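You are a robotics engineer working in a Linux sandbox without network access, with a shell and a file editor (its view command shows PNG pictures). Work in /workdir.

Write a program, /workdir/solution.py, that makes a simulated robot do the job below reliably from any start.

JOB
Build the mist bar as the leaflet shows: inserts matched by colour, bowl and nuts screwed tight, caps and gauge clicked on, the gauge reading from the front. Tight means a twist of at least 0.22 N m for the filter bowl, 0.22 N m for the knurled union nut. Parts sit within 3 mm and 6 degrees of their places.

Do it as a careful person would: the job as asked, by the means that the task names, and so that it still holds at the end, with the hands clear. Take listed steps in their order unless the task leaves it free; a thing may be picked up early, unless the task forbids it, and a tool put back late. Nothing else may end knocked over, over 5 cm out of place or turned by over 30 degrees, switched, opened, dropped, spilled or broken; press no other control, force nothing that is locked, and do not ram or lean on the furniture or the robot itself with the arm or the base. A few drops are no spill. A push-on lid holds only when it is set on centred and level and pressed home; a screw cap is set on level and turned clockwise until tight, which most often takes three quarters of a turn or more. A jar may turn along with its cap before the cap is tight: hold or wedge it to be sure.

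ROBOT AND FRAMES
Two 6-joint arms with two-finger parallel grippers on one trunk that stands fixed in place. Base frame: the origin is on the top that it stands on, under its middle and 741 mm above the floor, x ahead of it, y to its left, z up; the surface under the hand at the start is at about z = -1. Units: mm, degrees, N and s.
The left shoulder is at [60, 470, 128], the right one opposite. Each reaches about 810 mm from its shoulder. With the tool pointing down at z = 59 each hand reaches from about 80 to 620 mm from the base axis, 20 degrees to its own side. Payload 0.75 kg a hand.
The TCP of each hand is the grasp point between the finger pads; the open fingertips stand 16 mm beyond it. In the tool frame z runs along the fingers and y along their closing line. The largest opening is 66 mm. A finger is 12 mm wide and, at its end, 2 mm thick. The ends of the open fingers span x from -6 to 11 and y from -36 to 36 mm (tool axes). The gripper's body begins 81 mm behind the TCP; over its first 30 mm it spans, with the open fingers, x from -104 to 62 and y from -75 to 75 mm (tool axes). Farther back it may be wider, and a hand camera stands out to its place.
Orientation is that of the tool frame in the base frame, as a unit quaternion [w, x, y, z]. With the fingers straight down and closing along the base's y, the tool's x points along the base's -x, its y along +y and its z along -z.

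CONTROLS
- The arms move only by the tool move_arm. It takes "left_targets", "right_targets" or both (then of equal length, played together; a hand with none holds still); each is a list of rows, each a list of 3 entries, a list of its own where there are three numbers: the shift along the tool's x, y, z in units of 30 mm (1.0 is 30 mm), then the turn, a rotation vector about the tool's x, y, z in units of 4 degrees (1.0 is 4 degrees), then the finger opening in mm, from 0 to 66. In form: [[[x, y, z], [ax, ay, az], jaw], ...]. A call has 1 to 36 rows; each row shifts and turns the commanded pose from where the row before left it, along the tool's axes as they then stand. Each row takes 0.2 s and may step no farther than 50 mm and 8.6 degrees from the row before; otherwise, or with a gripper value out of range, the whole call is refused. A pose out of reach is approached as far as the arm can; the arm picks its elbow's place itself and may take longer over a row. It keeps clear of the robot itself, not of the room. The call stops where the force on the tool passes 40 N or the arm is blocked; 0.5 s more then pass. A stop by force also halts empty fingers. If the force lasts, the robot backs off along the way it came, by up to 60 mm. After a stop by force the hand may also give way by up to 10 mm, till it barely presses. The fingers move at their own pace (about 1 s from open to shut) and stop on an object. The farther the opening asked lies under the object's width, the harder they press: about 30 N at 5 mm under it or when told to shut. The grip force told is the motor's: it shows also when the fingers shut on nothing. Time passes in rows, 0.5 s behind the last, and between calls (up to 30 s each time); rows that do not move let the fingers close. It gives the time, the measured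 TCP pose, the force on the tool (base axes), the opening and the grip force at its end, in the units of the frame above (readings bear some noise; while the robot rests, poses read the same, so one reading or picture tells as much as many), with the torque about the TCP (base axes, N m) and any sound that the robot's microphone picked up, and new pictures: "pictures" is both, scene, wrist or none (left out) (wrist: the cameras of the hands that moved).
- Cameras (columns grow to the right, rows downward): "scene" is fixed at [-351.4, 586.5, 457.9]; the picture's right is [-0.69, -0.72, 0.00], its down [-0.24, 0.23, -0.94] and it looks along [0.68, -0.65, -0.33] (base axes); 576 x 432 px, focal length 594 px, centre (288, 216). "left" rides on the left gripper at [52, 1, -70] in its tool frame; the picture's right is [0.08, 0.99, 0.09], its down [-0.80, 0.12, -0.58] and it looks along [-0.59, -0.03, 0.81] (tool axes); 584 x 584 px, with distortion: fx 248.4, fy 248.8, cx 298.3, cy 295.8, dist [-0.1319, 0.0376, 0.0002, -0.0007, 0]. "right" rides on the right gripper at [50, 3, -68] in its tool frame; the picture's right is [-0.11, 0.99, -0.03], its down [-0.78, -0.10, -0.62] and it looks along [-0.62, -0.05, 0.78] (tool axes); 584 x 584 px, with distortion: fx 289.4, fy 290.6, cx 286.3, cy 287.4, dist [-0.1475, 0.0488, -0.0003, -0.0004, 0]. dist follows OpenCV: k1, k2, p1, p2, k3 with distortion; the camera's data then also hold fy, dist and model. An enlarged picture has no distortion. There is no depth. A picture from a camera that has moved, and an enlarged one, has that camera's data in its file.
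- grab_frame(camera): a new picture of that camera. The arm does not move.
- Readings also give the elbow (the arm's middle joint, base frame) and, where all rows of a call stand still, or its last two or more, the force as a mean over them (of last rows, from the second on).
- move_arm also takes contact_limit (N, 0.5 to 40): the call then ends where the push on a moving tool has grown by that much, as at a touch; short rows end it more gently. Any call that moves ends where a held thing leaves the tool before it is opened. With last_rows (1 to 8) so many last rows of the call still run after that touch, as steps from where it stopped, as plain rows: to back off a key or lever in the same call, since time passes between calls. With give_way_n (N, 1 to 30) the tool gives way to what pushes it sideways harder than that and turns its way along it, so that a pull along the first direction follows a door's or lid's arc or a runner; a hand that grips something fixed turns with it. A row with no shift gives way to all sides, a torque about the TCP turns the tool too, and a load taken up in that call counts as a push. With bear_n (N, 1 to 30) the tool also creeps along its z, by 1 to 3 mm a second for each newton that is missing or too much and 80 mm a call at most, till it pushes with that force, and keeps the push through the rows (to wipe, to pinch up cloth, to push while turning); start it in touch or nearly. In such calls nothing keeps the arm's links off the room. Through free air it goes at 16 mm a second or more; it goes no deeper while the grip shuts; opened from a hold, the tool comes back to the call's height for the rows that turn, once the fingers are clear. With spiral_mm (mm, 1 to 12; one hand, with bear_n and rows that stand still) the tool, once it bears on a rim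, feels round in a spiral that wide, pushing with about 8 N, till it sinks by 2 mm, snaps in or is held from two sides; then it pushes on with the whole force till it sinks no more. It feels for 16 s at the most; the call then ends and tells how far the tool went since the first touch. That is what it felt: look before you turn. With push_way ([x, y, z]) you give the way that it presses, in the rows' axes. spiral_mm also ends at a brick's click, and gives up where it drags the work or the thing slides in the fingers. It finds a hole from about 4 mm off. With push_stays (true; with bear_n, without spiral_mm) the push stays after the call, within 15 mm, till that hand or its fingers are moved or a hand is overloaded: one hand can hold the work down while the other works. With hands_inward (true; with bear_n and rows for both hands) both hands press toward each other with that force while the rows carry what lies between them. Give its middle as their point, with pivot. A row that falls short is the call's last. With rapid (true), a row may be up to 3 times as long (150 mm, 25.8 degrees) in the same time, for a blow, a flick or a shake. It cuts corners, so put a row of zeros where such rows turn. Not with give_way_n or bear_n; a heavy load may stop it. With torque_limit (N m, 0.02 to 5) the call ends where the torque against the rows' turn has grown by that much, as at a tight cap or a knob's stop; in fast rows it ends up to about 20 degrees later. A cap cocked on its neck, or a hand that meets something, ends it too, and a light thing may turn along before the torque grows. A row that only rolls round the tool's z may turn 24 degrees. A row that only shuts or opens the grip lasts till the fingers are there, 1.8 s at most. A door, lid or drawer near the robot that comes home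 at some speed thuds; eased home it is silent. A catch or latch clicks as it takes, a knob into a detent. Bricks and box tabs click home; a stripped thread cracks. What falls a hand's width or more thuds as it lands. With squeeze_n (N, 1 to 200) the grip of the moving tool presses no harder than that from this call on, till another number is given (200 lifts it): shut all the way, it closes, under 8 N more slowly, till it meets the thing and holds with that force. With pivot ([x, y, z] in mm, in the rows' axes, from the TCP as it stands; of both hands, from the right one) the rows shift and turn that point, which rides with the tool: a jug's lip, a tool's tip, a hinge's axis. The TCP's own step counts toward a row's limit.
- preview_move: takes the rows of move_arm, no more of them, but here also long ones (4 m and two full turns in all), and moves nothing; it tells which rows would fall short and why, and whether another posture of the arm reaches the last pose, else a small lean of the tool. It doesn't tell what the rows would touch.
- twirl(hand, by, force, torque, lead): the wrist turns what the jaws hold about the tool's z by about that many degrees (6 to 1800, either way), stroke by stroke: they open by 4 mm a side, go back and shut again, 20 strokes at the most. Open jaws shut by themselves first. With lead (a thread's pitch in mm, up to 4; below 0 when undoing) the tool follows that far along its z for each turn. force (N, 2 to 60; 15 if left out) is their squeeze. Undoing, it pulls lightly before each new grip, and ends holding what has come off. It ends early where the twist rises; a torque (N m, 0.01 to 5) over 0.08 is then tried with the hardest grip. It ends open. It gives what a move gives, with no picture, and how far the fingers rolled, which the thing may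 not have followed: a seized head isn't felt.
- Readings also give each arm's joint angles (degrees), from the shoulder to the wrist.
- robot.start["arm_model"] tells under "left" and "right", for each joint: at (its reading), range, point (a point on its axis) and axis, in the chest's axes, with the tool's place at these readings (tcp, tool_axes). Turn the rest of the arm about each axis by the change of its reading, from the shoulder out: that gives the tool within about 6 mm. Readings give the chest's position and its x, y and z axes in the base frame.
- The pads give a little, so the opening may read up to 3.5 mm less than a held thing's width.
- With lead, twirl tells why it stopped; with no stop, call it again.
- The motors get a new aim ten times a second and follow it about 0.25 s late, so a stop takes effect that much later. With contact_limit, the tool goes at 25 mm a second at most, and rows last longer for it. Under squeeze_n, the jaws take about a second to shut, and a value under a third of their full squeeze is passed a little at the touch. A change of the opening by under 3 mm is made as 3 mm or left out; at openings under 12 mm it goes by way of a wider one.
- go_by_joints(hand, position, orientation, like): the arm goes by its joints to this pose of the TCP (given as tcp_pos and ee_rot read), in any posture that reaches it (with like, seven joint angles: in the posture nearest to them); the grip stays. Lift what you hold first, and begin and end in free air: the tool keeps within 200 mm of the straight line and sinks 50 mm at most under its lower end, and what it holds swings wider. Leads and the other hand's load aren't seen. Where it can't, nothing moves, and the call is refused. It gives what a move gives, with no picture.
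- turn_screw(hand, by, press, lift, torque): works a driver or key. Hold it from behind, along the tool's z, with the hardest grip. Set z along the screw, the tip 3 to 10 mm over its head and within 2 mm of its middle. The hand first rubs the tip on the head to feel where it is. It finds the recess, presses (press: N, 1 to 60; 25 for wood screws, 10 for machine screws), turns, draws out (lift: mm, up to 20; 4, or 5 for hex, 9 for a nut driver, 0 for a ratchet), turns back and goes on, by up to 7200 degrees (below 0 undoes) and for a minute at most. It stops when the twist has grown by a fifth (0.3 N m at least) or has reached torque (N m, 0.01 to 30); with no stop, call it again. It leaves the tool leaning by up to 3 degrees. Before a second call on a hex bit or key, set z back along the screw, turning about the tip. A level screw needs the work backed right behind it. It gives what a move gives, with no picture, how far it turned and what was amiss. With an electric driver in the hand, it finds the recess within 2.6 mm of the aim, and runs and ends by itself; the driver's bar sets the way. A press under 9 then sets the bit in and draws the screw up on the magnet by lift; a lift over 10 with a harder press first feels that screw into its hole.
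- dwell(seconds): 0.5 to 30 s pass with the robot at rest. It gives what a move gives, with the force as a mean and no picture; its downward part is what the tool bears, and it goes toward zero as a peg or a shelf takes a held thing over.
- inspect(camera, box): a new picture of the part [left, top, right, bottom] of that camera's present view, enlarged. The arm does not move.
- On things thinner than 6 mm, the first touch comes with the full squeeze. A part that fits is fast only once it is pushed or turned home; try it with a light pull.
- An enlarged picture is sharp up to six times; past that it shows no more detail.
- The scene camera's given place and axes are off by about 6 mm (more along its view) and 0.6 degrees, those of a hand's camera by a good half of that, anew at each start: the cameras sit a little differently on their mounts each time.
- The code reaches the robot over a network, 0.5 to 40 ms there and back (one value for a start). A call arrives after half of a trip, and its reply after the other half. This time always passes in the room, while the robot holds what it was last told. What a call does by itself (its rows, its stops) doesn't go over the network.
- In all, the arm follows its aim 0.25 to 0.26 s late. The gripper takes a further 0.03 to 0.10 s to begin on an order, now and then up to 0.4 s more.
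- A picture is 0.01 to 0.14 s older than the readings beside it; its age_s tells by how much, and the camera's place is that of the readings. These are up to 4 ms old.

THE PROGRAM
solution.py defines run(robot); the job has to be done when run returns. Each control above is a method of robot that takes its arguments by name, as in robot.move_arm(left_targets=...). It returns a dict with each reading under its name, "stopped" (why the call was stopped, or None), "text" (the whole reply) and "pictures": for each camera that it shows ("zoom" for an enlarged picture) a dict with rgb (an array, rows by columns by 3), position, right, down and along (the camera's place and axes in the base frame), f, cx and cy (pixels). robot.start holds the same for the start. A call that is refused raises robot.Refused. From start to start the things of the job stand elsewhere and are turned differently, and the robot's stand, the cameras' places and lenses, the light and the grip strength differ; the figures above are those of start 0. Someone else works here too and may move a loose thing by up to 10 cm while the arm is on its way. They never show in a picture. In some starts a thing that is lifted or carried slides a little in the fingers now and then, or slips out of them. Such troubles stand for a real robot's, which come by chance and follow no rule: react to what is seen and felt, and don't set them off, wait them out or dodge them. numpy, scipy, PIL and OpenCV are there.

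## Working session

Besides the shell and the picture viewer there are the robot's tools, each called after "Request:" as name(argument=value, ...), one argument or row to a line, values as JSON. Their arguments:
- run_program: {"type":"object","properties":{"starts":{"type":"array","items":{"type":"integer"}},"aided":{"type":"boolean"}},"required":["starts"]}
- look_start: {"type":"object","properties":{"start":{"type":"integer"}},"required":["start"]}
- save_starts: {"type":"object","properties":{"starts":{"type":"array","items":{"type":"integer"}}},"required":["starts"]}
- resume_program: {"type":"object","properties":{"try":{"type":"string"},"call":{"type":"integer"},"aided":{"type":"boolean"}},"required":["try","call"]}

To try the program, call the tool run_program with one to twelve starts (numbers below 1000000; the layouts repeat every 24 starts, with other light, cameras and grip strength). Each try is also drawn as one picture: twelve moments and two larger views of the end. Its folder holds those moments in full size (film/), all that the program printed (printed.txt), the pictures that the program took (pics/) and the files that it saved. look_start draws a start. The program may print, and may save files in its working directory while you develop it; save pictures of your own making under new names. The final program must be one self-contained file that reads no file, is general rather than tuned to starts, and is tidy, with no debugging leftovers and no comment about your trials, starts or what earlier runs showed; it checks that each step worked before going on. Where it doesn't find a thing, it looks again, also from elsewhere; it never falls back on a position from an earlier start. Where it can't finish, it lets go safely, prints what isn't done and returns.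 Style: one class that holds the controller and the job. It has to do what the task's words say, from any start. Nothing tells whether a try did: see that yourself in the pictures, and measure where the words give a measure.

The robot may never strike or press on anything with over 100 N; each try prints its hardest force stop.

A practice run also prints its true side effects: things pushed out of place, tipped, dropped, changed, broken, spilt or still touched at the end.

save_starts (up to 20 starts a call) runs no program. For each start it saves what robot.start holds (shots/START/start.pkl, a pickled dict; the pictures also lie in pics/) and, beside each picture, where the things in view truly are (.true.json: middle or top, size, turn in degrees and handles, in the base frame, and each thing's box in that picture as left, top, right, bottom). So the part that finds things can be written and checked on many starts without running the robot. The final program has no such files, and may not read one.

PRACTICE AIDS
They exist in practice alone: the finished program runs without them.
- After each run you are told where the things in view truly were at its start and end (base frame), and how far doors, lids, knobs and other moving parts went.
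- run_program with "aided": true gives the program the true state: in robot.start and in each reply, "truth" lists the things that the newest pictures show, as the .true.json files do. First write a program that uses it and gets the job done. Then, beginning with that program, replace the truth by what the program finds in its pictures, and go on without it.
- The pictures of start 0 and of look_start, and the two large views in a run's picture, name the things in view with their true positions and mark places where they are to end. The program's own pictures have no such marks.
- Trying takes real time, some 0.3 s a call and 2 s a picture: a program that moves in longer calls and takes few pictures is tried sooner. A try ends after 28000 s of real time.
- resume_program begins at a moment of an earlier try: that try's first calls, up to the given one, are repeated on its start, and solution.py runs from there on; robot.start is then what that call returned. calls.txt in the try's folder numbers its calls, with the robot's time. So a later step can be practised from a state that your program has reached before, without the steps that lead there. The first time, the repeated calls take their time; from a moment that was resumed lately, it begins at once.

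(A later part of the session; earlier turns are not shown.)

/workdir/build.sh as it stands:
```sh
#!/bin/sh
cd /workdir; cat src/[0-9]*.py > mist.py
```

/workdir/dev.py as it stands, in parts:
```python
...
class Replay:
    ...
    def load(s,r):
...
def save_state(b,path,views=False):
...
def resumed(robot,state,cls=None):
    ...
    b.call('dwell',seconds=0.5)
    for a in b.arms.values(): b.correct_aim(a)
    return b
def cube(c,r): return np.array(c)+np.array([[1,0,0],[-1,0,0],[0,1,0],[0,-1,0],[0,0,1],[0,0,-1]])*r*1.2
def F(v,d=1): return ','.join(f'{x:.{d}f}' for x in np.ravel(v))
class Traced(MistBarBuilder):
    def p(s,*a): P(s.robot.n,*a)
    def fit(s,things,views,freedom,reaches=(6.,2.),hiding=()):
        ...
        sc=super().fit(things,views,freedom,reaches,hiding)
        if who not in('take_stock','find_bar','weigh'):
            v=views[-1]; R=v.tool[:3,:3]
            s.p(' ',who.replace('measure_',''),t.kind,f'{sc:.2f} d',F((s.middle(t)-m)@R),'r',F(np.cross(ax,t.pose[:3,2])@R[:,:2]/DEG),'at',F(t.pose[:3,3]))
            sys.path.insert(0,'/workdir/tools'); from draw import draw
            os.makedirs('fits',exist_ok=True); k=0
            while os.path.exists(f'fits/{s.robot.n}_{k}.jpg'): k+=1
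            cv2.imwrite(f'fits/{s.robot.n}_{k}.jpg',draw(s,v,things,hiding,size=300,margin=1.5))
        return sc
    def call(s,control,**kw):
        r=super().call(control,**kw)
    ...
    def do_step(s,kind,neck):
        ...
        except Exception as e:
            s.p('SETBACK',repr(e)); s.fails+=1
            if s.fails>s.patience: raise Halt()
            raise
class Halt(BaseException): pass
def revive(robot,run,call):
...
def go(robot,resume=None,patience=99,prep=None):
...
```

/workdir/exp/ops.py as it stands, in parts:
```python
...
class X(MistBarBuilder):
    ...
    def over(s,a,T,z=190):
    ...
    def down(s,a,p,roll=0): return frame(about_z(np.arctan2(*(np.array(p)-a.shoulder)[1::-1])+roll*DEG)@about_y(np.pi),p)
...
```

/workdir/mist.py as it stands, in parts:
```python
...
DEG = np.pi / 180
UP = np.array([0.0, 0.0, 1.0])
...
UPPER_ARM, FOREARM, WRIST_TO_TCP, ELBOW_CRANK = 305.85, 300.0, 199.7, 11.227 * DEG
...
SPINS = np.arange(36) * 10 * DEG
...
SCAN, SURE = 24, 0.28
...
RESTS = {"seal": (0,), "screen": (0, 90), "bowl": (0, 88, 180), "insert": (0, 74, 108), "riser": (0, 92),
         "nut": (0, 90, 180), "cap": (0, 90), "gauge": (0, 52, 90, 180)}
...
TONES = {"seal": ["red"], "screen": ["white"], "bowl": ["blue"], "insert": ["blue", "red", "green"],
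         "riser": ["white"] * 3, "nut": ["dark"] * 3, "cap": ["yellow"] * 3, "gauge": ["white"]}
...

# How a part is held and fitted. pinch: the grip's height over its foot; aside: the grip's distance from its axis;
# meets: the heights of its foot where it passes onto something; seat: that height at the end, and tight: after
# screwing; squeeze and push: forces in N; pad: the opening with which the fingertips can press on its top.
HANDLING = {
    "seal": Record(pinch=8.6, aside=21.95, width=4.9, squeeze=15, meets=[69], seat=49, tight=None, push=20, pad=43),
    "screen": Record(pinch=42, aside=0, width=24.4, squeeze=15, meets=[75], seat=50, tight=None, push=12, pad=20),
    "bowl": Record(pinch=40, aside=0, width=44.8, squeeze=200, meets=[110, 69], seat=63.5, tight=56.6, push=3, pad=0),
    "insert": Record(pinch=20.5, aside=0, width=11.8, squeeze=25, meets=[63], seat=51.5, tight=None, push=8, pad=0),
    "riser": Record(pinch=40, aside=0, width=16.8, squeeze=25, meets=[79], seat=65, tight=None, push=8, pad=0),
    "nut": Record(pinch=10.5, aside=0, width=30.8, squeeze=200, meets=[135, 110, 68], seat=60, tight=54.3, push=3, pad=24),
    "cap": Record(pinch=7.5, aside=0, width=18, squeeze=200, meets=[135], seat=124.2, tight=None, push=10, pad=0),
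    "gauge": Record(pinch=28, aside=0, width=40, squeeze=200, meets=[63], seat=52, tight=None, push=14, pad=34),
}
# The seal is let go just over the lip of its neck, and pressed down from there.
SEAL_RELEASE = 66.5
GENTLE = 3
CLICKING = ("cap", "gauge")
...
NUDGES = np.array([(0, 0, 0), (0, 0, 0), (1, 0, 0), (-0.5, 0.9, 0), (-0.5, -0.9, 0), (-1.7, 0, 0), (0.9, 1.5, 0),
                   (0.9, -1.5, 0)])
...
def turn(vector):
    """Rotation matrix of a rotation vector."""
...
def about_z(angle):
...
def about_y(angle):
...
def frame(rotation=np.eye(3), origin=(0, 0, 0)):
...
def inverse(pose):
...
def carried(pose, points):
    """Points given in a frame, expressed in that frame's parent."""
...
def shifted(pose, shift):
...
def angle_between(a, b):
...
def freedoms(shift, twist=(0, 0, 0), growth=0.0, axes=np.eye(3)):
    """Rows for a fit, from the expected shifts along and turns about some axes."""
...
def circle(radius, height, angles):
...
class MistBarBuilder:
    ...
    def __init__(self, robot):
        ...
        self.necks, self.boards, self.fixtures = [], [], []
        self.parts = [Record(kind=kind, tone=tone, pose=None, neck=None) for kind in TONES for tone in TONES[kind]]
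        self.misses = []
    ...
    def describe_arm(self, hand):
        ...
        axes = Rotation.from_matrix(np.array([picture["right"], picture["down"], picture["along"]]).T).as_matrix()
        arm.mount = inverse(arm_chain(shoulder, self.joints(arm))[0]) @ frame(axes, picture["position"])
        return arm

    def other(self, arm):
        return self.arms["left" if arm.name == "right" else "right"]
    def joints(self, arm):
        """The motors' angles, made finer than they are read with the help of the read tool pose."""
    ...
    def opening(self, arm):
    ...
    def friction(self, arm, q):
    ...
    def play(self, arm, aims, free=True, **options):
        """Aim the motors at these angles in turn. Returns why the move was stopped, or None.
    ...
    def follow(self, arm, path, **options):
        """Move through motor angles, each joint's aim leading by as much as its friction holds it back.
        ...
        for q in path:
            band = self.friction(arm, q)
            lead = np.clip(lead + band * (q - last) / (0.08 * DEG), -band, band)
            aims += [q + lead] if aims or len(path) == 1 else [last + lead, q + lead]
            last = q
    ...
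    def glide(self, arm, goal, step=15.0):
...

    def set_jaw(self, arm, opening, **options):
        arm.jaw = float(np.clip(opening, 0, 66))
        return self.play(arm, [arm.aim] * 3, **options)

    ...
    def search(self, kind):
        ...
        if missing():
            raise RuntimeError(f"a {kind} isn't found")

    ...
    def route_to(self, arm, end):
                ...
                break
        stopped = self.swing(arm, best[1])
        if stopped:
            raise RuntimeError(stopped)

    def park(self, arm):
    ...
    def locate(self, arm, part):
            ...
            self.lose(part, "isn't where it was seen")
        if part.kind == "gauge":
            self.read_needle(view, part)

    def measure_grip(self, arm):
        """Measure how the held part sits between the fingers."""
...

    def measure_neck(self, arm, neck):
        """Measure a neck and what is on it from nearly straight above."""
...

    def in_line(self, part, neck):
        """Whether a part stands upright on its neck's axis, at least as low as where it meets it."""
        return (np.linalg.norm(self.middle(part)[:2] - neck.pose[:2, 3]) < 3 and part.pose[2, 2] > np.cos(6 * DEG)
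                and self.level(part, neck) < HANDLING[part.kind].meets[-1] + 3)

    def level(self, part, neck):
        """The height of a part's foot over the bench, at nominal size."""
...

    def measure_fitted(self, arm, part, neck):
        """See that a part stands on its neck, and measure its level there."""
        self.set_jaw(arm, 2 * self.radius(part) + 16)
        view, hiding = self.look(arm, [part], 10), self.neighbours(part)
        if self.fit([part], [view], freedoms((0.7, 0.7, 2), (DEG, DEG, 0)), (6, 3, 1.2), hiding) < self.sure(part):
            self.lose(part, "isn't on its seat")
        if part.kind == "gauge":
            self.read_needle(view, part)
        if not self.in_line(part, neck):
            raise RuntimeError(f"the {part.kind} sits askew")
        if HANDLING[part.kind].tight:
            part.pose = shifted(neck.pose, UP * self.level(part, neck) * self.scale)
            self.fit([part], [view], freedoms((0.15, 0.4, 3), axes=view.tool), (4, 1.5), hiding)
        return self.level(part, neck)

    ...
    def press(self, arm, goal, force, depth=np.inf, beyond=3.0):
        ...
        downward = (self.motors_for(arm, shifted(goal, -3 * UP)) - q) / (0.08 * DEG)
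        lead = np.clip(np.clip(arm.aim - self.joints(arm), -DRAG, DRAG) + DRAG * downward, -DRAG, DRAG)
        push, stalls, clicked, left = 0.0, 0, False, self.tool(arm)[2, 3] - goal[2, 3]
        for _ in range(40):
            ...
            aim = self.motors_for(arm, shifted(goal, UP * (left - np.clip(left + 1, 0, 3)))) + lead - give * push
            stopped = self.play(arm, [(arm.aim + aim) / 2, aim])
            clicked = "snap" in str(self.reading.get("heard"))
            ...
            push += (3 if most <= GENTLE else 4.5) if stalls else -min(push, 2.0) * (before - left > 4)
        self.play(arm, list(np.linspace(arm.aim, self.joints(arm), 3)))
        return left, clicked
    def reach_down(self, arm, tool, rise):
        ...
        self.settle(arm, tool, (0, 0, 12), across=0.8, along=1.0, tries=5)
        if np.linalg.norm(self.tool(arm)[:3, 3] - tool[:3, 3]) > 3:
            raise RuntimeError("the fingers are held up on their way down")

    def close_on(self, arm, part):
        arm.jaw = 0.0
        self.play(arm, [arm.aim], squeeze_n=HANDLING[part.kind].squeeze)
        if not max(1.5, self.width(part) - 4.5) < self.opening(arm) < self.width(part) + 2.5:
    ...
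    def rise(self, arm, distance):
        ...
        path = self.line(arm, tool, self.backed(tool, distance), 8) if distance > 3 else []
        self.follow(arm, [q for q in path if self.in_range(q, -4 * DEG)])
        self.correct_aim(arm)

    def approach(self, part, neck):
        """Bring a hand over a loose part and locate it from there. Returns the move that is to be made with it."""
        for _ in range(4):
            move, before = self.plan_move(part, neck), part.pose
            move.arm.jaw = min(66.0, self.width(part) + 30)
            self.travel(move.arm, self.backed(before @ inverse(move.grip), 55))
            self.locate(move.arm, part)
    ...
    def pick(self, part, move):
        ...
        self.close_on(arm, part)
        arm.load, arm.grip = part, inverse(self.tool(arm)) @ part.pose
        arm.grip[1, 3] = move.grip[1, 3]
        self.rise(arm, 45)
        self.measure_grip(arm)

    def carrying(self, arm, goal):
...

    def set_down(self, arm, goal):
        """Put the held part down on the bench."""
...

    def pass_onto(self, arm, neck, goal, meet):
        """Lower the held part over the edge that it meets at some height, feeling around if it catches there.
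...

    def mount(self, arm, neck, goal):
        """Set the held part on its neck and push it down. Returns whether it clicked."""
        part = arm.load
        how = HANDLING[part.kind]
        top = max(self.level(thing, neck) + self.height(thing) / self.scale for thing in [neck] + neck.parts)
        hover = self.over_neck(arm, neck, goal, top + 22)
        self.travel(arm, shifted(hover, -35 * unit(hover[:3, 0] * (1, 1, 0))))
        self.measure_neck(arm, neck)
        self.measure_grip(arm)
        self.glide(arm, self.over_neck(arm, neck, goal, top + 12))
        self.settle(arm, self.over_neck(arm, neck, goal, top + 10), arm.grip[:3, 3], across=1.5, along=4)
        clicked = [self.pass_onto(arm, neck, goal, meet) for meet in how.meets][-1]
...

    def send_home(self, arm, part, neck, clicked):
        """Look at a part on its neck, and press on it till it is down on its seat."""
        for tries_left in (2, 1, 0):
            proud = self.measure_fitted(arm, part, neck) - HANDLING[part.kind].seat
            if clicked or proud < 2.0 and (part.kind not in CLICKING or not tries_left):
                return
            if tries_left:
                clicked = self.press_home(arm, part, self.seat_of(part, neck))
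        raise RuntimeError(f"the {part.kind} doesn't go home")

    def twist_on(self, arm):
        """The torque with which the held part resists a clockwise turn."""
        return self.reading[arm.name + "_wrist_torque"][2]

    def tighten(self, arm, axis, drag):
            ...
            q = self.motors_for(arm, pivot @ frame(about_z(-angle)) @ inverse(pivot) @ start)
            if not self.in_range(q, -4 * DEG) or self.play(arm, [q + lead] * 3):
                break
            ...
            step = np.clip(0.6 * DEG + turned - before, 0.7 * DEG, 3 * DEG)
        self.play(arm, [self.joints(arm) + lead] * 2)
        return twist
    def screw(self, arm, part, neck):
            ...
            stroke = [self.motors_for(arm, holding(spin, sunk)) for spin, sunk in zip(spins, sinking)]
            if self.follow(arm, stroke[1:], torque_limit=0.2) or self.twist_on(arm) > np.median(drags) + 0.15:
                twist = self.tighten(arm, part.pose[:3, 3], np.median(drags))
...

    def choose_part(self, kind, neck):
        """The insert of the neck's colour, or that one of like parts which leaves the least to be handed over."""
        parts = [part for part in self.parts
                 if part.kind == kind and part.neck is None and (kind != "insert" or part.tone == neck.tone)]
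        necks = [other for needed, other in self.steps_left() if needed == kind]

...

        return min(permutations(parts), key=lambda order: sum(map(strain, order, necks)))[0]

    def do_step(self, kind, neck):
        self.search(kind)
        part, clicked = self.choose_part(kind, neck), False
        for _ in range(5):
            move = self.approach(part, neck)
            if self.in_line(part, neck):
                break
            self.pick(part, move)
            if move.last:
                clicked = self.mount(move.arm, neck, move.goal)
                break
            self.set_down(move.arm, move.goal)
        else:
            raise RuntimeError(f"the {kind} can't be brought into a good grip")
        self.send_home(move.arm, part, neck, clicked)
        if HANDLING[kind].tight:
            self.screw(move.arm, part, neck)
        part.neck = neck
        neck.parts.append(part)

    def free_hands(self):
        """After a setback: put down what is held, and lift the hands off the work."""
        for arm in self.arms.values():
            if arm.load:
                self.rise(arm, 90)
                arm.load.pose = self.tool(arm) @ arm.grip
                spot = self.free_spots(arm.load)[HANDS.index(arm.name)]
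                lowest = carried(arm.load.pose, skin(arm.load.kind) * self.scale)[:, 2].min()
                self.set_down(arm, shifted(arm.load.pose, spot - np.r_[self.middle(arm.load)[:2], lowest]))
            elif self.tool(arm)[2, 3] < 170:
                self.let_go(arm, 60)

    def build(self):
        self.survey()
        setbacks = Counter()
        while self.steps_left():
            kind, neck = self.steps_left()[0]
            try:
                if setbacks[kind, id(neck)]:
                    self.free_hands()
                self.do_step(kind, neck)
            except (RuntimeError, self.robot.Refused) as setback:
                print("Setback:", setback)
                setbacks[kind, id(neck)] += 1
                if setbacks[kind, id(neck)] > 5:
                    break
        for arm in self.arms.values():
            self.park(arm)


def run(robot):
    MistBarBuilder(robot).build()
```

```bash
cd /workdir
cat > /tmp/e1.py <<'EOF'
import sys; sys.path.insert(0,'/workdir/tools')
from ed import *
sub('30',("self.joints(arm))\n\n\n    def paced","self.joints(arm))\n\n    def paced"),
 ("Record(kind=kind, tone=tone, pose=None, neck=None) for kind in TONES for tone in TONES[kind]]",
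  "Record(kind=kind, tone=tone, pose=None, neck=None, stuck=False)\n                      for kind in TONES for tone in TONES[kind]]"))
sub('70',('''        stopped = self.swing(arm, best[1])
        if stopped:
            raise RuntimeError(stopped)
''','''        self.swing(arm, best[1], np.interp(np.linalg.norm((ends[1] - ends[0])[:3, 3]), (50, 150), (15, 40)))
'''))
s=open('/workdir/src/07_bench.py').read()
a=s.index('# How a part is held and fitted.'); b=s.index('GENTLE = 3')
s=s[:a]+'''# How a part is held and fitted. pinch: the grip's height over its foot; aside: the grip's distance from its axis;
# meets: the heights of its foot where it passes onto something; seat: that height at the end, and tight: after
# screwing; squeeze and push: forces in N; pad: the opening with which the fingertips can press on its top.
HANDLING = {
    "seal": Record(pinch=8.6, aside=21.95, width=4.9, squeeze=15, meets=[69], seat=49, tight=None, push=20, pad=41),
    "screen": Record(pinch=42, aside=0, width=24.4, squeeze=15, meets=[75], seat=50, tight=None, push=12, pad=20),
    "bowl": Record(pinch=40, aside=0, width=44.8, squeeze=200, meets=[110, 69], seat=63.5, tight=56.6, push=3, pad=0),
    "insert": Record(pinch=20.5, aside=0, width=11.8, squeeze=25, meets=[63], seat=51.5, tight=None, push=8, pad=0),
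    "riser": Record(pinch=40, aside=0, width=16.8, squeeze=25, meets=[79], seat=65, tight=None, push=8, pad=0),
    "nut": Record(pinch=10.5, aside=0, width=30.8, squeeze=200, meets=[135, 110], seat=60, tight=54.3, push=3, pad=24),
    "cap": Record(pinch=7.5, aside=0, width=18, squeeze=200, meets=[135], seat=124.2, tight=None, push=10, pad=0),
    "gauge": Record(pinch=28, aside=0, width=40, squeeze=200, meets=[63], seat=52, tight=None, push=14, pad=34),
}
# Two parts are let go above their seats: the seal is pressed down from there, and a nut slides down by itself.
RELEASE = {"seal": 66.5, "nut": 80}
'''+s[b:]
open('/workdir/src/07_bench.py','w').write(s)

method('lose','''
    def forget(self, part):
        """Forget a part's place, so that it is looked for again."""
        self.misses.append((part.kind, self.middle(part)))
        part.pose = None

    def lose(self, part, why):
        self.forget(part)
        raise RuntimeError(f"the {part.kind} {why}")
''')
method('measure_grip','''
    def refit(self, part, view, trials):
        """Fit a part to a view in several trials, each a pose to start from, a freedom, a reach and a handicap by which
        it has to beat the others. The far-fetched ones are left out if an early one is good. Returns whether it shows."""
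        best, hiding = self.sure(part), self.neighbours(part)
        for pose, freedom, reach, handicap in trials:
            if handicap > 0.1 and best > self.sure(part) + 0.12:
                break
            guess = Record(kind=part.kind, pose=pose)
            worth = self.fit([guess], [view], freedom, (reach, min(reach, 3), 1.2), hiding) - handicap
            if worth > best:
                best, part.pose = worth, guess.pose
        return best > self.sure(part) and (part.kind != "gauge" or self.read_needle(view, part) or True)

    def measure_grip(self, arm, doubt=0.15):
        """Measure how the held part sits between the fingers, where it may have slid or swung."""
        part = arm.load
        part.pose = self.tool(arm) @ arm.grip
        view = self.look(arm, [part], 9)
        freedom = freedoms((1.5, 0.7, 1.5), (1.5 * DEG, 4 * DEG, 0), axes=view.tool)
        pinch = view.tool @ frame(origin=(3, 0, 12))
        trials = [(part.pose, size * freedom, max(1.2, 4 * size), handicap)
                  for size, handicap in ((doubt, 0), (1.2, 0.04), (3, 0.08))]
        trials += [(pinch @ frame(about_y(swung * DEG), UP * slid) @ inverse(pinch) @ part.pose, 2 * freedom, 8, 0.12)
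                   for slid, swung in product((0, 7), (0, 20, -20, 45, -45))]
        if not self.refit(part, view, trials):
            if self.opening(arm) < max(1.5, self.width(part) - 6):
                self.lose_load(arm)
            raise RuntimeError(f"the {part.kind} can't be made out between the fingers")
        arm.grip = inverse(view.tool) @ part.pose
''')
sub('80',('''        return best > self.sure(part) and (part.kind != "gauge" or self.read_needle(view, part) or True)
''','''        if part.kind == "gauge":
            self.read_needle(view, part)
        return best > self.sure(part)
'''))
method('measure_neck','''
    def measure_neck(self, arm, neck, *more):
        """Measure a neck together with what is on it. Returns the view."""
        stack = [neck, *neck.parts, *more]
        view = self.look(arm, stack, 8)
        self.fit(stack, [view], freedoms((1.5, 1.5, 0.5)), (5, 3, 1.5))
        return view

    def fit_on_neck(self, part, neck, view):
        """Whether a view shows a part on its neck: where it is expected, or else higher, lower or askew."""
        how, freedom = HANDLING[part.kind], freedoms((1.5, 1.5, 3), (5 * DEG, 5 * DEG, 0))
        levels = np.arange(how.tight or how.seat, how.meets[0] + 4, 7) * self.scale
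        trials = [(part.pose, freedoms((0.7, 0.7, 2), (DEG, DEG, 0)), 6, 0), (part.pose, freedom, 8, 0.08)]
        trials += [(neck.pose @ frame(turn(tilt), UP * level), freedom, 8, 0.14)
                   for tilt in [0 * UP, *circle(16 * DEG, 0, np.arange(6) * np.pi / 3)] for level in levels]
        return self.refit(part, view, trials)

    def is_over(self, part, thing, distance=20):
        return np.linalg.norm(self.middle(part)[:2] - thing.pose[:2, 3]) < distance
''')
method('in_line','''
    def in_line(self, part, neck):
        """Whether a part stands upright on its neck's axis, at least as low as where it meets it."""
        return (self.is_over(part, neck, 3) and part.pose[2, 2] > np.cos(6 * DEG)
                and self.level(part, neck) < HANDLING[part.kind].meets[-1] + 3)
''')
method('measure_fitted','''
    def measure_fitted(self, arm, part, neck):
        """See that a part stands on its neck, and measure its level there."""
        self.set_jaw(arm, 2 * self.radius(part) + 16)
        view = self.look(arm, [part], 12)
        if not self.fit_on_neck(part, neck, view):
            self.lose(part, "isn't on its seat")
        if not self.in_line(part, neck):
            raise RuntimeError(f"the {part.kind} sits askew")
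        if HANDLING[part.kind].tight:
            part.pose = shifted(neck.pose, UP * self.level(part, neck) * self.scale)
            self.fit([part], [view], freedoms((0.15, 0.4, 3), axes=view.tool), (4, 1.5), self.neighbours(part))
        return self.level(part, neck)
''')
sub('80',('''        lead = np.clip(np.clip(arm.aim - self.joints(arm), -DRAG, DRAG) + DRAG * downward, -DRAG, DRAG)
''','''        band = self.friction(arm, q)
        lead = np.clip(np.clip(arm.aim - self.joints(arm), -band, band) + band * downward, -band, band)
'''),
('self.play(arm, [(arm.aim + aim) / 2, aim])','self.play(arm, [(arm.aim + aim) / 2, aim], free=False)'),
('self.play(arm, list(np.linspace(arm.aim, self.joints(arm), 3)))','self.play(arm, np.linspace(arm.aim, self.joints(arm), 3), free=False)'),
('''        if np.linalg.norm(self.tool(arm)[:3, 3] - tool[:3, 3]) > 3:
''','''        miss = carried(self.tool(arm), (0, 0, 12)) - carried(tool, (0, 0, 12))
        if miss[2] > 3 or np.linalg.norm(miss) > 5:
'''),
("self.play(arm, [arm.aim], squeeze_n","self.play(arm, [arm.aim], free=False, squeeze_n"),
('''-4 * DEG)])
        self.correct_aim(arm)
''','''-4 * DEG)])

    def lift_load(self, arm):
        """Lift the held part off the bench, and off whatever it is threaded on."""
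        part = arm.load
        part.pose = self.tool(arm) @ arm.grip
        tops = [thing.pose[2, 3] + self.height(thing) for thing in self.placed() if self.is_over(part, thing)]
        self.rise(arm, max([45] + [top + 12 - part.pose[2, 3] for top in tops]))
'''),
('''        arm.load, arm.grip = part, inverse(self.tool(arm)) @ part.pose
        arm.grip[1, 3] = move.grip[1, 3]
        self.rise(arm, 45)
        self.measure_grip(arm)
''','''        arm.load, arm.grip, part.stuck = part, inverse(self.tool(arm)) @ part.pose, False
        arm.grip[1, 3] = move.grip[1, 3]
        self.lift_load(arm)
        self.measure_grip(arm, doubt=1)
'''),
('self.play(arm, [q + lead] * 3)','self.play(arm, [q + lead] * 3, free=False)'),
('self.play(arm, [self.joints(arm) + lead] * 2)','self.play(arm, [self.joints(arm) + lead] * 2, free=False)'),
("            self.correct_aim(arm)\n",""),
("self.follow(arm, stroke[1:], torque_limit=0.2)","self.follow(arm, stroke[1:], free=False, torque_limit=0.2)"))
sub('30',("return self.play(arm, [arm.aim] * 3, **options)","self.play(arm, [arm.aim] * 3, free=False)"),("def set_jaw(self, arm, opening, **options)","def set_jaw(self, arm, opening)"))
method('set_down','''
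    def set_down(self, arm, goal, measured=True):
        """Put the held part down on the bench."""
        self.travel(arm, shifted(self.carrying(arm, goal), 35 * UP))
        if measured:
            self.measure_grip(arm)
        tool = self.carrying(arm, goal)
        hover = shifted(tool, (6 if measured else 20) * UP)
        self.glide(arm, hover, 8)
        self.settle(arm, hover, arm.grip[:3, 3], across=2, along=2)
        self.press(arm, tool, GENTLE)
        self.let_go(arm, 50)
''')
method('pass_onto','''
    def sight_neck(self, arm, neck, goal):
        """Measure a neck with the load swung aside from over it, and then line the load up with it."""
        def room(pose):
            return self.clearance(arm, self.reachable(arm, pose), self.opening(arm), obstacles, loaded=True)

        top = max(self.level(thing, neck) + self.height(thing) / self.scale for thing in [neck] + neck.parts)
        obstacles, wrist = self.obstacles(), frame(origin=-WRIST_TO_TCP * UP)
        swings = [wrist @ frame(about_y(-angle * DEG)) @ inverse(wrist) for angle in (8, 7, 6)]
        hovers = [self.over_neck(arm, neck, goal, top + lift) for lift in range(20, 110, 10)]
        hover = next((pose for pose in hovers if room(pose @ swings[0]) >= min(8, room(hovers[0]))), hovers[-1])
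        for swing in swings:
            self.travel(arm, hover @ swing)
            before, view = neck.pose, self.measure_neck(arm, neck)
            if np.linalg.norm((neck.pose - before)[:2, 3]) < 1.2:
                break
        for part in [part for part in neck.parts if part.kind in ("screen", "insert", "riser")][-1:]:
            freedom = freedoms((0.6, 0.6, 0.3), (DEG, DEG, 0))
            if self.fit([part], [view], freedom, (3, 1.2), self.neighbours(part)) < SURE - 0.08:
                raise RuntimeError(f"the {part.kind} doesn't show on its neck")
        self.measure_grip(arm)
        if angle_between(self.carrying(arm, goal)[:3, 2], hover[:3, 2]) > 12 * DEG:
            raise RuntimeError(f"the {arm.load.kind} has swung between the fingers")
        self.travel(arm, self.over_neck(arm, neck, goal, top + 13))
        self.settle(arm, self.over_neck(arm, neck, goal, top + 11), arm.grip[:3, 3], across=1.5, along=4)

    def pass_onto(self, arm, neck, goal, meet):
        """Lower the held part over the edge that it meets at some height, feeling around if it catches there.
        From the last such edge it goes on to where it is let go. Returns whether it clicked."""
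        part = arm.load
        how = HANDLING[part.kind]
        end = RELEASE.get(part.kind, how.seat) if meet == how.meets[-1] else meet - 7
        force, beyond = (how.push, 3.0) if end == how.seat else (GENTLE, -1.0)
        for tries, nudge in enumerate(NUDGES):
            if meet == how.meets[0] and tries in (0, 2):
                self.sight_neck(arm, neck, goal)
            hover = shifted(self.over_neck(arm, neck, goal, meet + 4), nudge)
            self.glide(arm, hover, 6)
            if meet == how.meets[0] or tries:
                self.measure_grip(arm)
            hover = shifted(self.over_neck(arm, neck, goal, meet + 3.5), nudge)
            self.settle(arm, hover, arm.grip[:3, 3], across=0.45, along=2)
            low = shifted(self.over_neck(arm, neck, goal, end), nudge)
            left, clicked = self.press(arm, low, force, meet - end - 3, beyond)
            if clicked or left < max(3.0, meet - end - 4) or part.kind == "seal":
                return clicked
        raise RuntimeError(f"the {part.kind} catches on its way down")
''')
method('mount','''
    def mount(self, arm, neck, goal):
        """Set the held part on its neck and push it down. Returns whether it clicked."""
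        part = arm.load
        how = HANDLING[part.kind]
        clicked = [self.pass_onto(arm, neck, goal, meet) for meet in how.meets][-1]
        self.let_go(arm, self.height(part) - how.pinch + (3 if part.kind == "nut" else 18))
        if part.kind == "nut":
            part.pose = self.seat_of(part, neck)
        return clicked
''')
method('send_home','''
    def send_home(self, arm, part, neck, clicked):
        """Look at a part on its neck, and press on it till it is down on its seat."""
        how = HANDLING[part.kind]
        for presses in range(5):
            proud = self.measure_fitted(arm, part, neck) - how.seat
            if clicked or proud < (3.8 if how.tight else 2.0) and (part.kind not in CLICKING or presses > 1):
                return
            if presses < 4:
                clicked = self.press_home(arm, part, self.seat_of(part, neck))
        part.stuck = True
        raise RuntimeError(f"the {part.kind} doesn't go home")
''')
method('do_step','''
    def do_step(self, kind, neck):
        self.search(kind)
        part, clicked = self.choose_part(kind, neck), False
        for _ in range(5):
            move = self.approach(part, neck)
            if self.in_line(part, neck) and not part.stuck:
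                break
            self.pick(part, move)
            if move.last:
                clicked = self.mount(move.arm, neck, move.goal)
                break
            self.set_down(move.arm, move.goal)
        else:
            raise RuntimeError(f"the {kind} can't be brought into a good grip")
        self.send_home(move.arm, part, neck, clicked)
        if HANDLING[kind].tight:
            self.screw(move.arm, part, neck)
        part.neck = neck
        neck.parts.append(part)

    def put_aside(self, arm):
        """Set the held part down on a bare spot, in the resting pose that is nearest to how it hangs."""
        part = arm.load
        self.lift_load(arm)
        part.pose = self.tool(arm) @ arm.grip
        x, y, _ = axis = part.pose[:3, 2]
        tilt = min(np.array(RESTS[part.kind]) * DEG, key=lambda tilt: abs(tilt - angle_between(axis, UP)))
        spin = frame((about_z(np.arctan2(y, x)) @ about_y(angle_between(axis, UP))).T @ part.pose[:3, :3])
        goals = [self.resting(part.kind, part.tone, tilt, yaw, spot).pose @ spin
                 for spot in self.free_spots(part) for yaw in SPINS[::3]]
        obstacles = self.obstacles()
        goal = min(goals, key=lambda goal: self.awkwardness(arm, self.carrying(arm, goal), self.width(part) + 9, 30, obstacles))
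        self.set_down(arm, goal, measured=False)
''')
method('free_hands','''
    def free_hands(self):
        """Put down what is held, and lift the hands off the work."""
        for arm in self.arms.values():
            if arm.load:
                self.put_aside(arm)
            elif self.tool(arm)[2, 3] < 170:
                self.let_go(arm, 60)

    def shows_on(self, part, neck):
        """Whether a part shows on a neck, from one of three sides."""
        for sway in (0, 20, -20):
            arm = self.point_at(self.middle(part), 120, 0, sway)
            if self.fit_on_neck(part, neck, self.measure_neck(arm, neck, part)):
                return True
        return False

    def check_neck(self, kind, neck):
        """See what is on a neck: the part that was to go there, or else those before it. What isn't there is forgotten."""
        fitted = neck.parts
        strays = [part for part in self.parts_for(kind, neck) if part.pose is None or self.is_over(part, neck)]
        for count, part in list(enumerate(fitted + strays[:1]))[::-1]:
            neck.parts, part.neck = fitted[:count], None
            part.pose = self.seat_of(part, neck) if part.pose is None else part.pose
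            if self.shows_on(part, neck):
                if count < len(fitted) and self.in_line(part, neck):
                    neck.parts, part.neck = fitted[:count + 1], neck
                return
            self.forget(part)

    def recover(self, kind, neck):
        """Make a fresh start after a setback."""
        near = any(np.linalg.norm((self.tool(arm) - neck.pose)[:2, 3]) < 60 for arm in self.arms.values())
        self.free_hands()
        if near:
            self.check_neck(kind, neck)
''')
method('build','''
    def assemble(self):
        """Work through the steps, and take one up again after a setback unless it has had too many."""
        setbacks, troubled = Counter(), None
        while self.steps_left():
            kind, neck = troubled or self.steps_left()[0]
            try:
                (self.recover if troubled else self.do_step)(kind, neck)
                troubled = None
            except Exception as setback:
                print("Setback:", setback)
                troubled = kind, neck
                setbacks[kind, id(neck)] += 4 if isinstance(setback, LookupError) else 1
                if setbacks[kind, id(neck)] > 7:
                    raise

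    def withdraw(self):
        """Let go of everything and take the hands away from the work."""
        for _ in range(3):
            try:
                self.free_hands()
                for arm in sorted(self.arms.values(), key=lambda arm: self.tool(arm)[2, 3]):
                    self.park(arm)
                return
            except Exception as setback:
                print("Setback:", setback)

    def build(self):
        try:
            self.survey()
            self.assemble()
            print("The mist bar is built.")
        except Exception as trouble:
            left = [kind for kind, _ in self.steps_left()] if self.necks else list(TONES)
            print(f"Given up: {trouble}. Not fitted: {', '.join(left)}.")
        self.withdraw()
''')
sub('90',('''    def choose_part(self, kind, neck):
        """The insert of the neck's colour, or that one of like parts which leaves the least to be handed over."""
        parts = [part for part in self.parts
                 if part.kind == kind and part.neck is None and (kind != "insert" or part.tone == neck.tone)]
''','''    def parts_for(self, kind, neck):
        """The loose parts of a kind that may go on a neck; an insert has to match the colour of its ring."""
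        return [part for part in self.parts
                if part.kind == kind and part.neck is None and (kind != "insert" or part.tone == neck.tone)]

    def choose_part(self, kind, neck):
        """That one of like parts which leaves the least to be handed over."""
'''),("permutations(parts), key","permutations(self.parts_for(kind, neck)), key"))
sub('60',('raise RuntimeError(f"a {kind} isn\'t found")','raise LookupError(f"a {kind} isn\'t found")'))
sub('dev.py',("        if who not in('take_stock','find_bar','weigh'):\n","        s.last_scores.append(sc)\n        if who not in('take_stock','find_bar','weigh','refit'): s.report(who,things,views,hiding,m,ax,sc)\n        return sc\n    last_scores=[]\n    def refit(s,t,view,trials):\n        who=sys._getframe(1).f_code.co_name.replace('fit_on_neck','fitted'); m=s.middle(t); ax=t.pose[:3,2].copy(); Traced.last_scores=[]\n        ok=super().refit(t,view,trials); L=s.last_scores; k=int(np.argmax([a-b[3] for a,b in zip(L,trials)]))\n        s.report(who,[t],[view],s.neighbours(t),m,ax,L[k],f'#{k} [{F(L[:3],2)}'+(f' {max(L[3:]):.2f}' if L[3:] else '')+']'+('' if ok else ' NO')); return ok\n    def report(s,who,things,views,hiding,m,ax,sc,more=''):\n            t=things[0]\n"),
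 ("'at',F(t.pose[:3,3]))","'at',F(t.pose[:3,3]),more)"),("size=300,margin=1.5))\n        return sc\n","size=300,margin=1.5))\n"),
 ("    for a in b.arms.values(): b.correct_aim(a)\n",""),
 ("            s.p('SETBACK',repr(e)); s.fails+=1\n","            s.p('SETBACK',repr(e)); s.fails+=1\n            if type(e) not in(RuntimeError,LookupError): __import__('traceback').print_exc(file=sys.stdout)\n"),
 ("class Halt(","    def recover(s,kind,neck):\n        save_state(s,f's{s.robot.n}.pkl')\n        try: super().recover(kind,neck); s.p('recovered',[p.kind for p in neck.parts])\n        except Exception as e:\n            s.p('SETBACK',repr(e),'in recover'); s.fails+=1\n            if type(e) not in(RuntimeError,LookupError): __import__('traceback').print_exc(file=sys.stdout)\n            if s.fails>s.patience: raise Halt()\n            raise\nclass Halt("))
EOF
python3 /tmp/e1.py && python3 -c "import dev" && cat > solution.py <<'EOF'
import sys; sys.path.insert(0,'/workdir')
from dev import *
def run(robot): go(robot,patience=4)
EOF
cp solution.py exp/stub.py; python3 -m pyflakes mist.py 2>&1 | head; grep -h needle runs/034_*/out.txt | cut -d' ' -f4- | tr '\n' ';'; df -h . | tail -1; nproc
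```

```text
python3.13: No module named pyflakes
needle True 41.1 off -13.0;needle True 0.1 off -13.1;needle True -0.4 off -13.1;needle True 0.1 off 0.4;needle True -0.1 off 0.0;needle True 0.3 off 0.4;needle True 0.1 off 0.5;needle True 45.0 off 5.7;needle True -0.2 off 5.5;needle True 0.1 off 5.9;needle True 0.2 off -0.1;needle True -0.0 off -0.2;needle True 0.3 off -0.0;needle True -48.9 off 11.5;needle True 0.0 off 11.5;needle True 0.5 off 11.2;needle True -18.7 off -18.1;needle True -0.2 off -0.3;/dev/vda        252G  4.4G   77G   6% /
2
```

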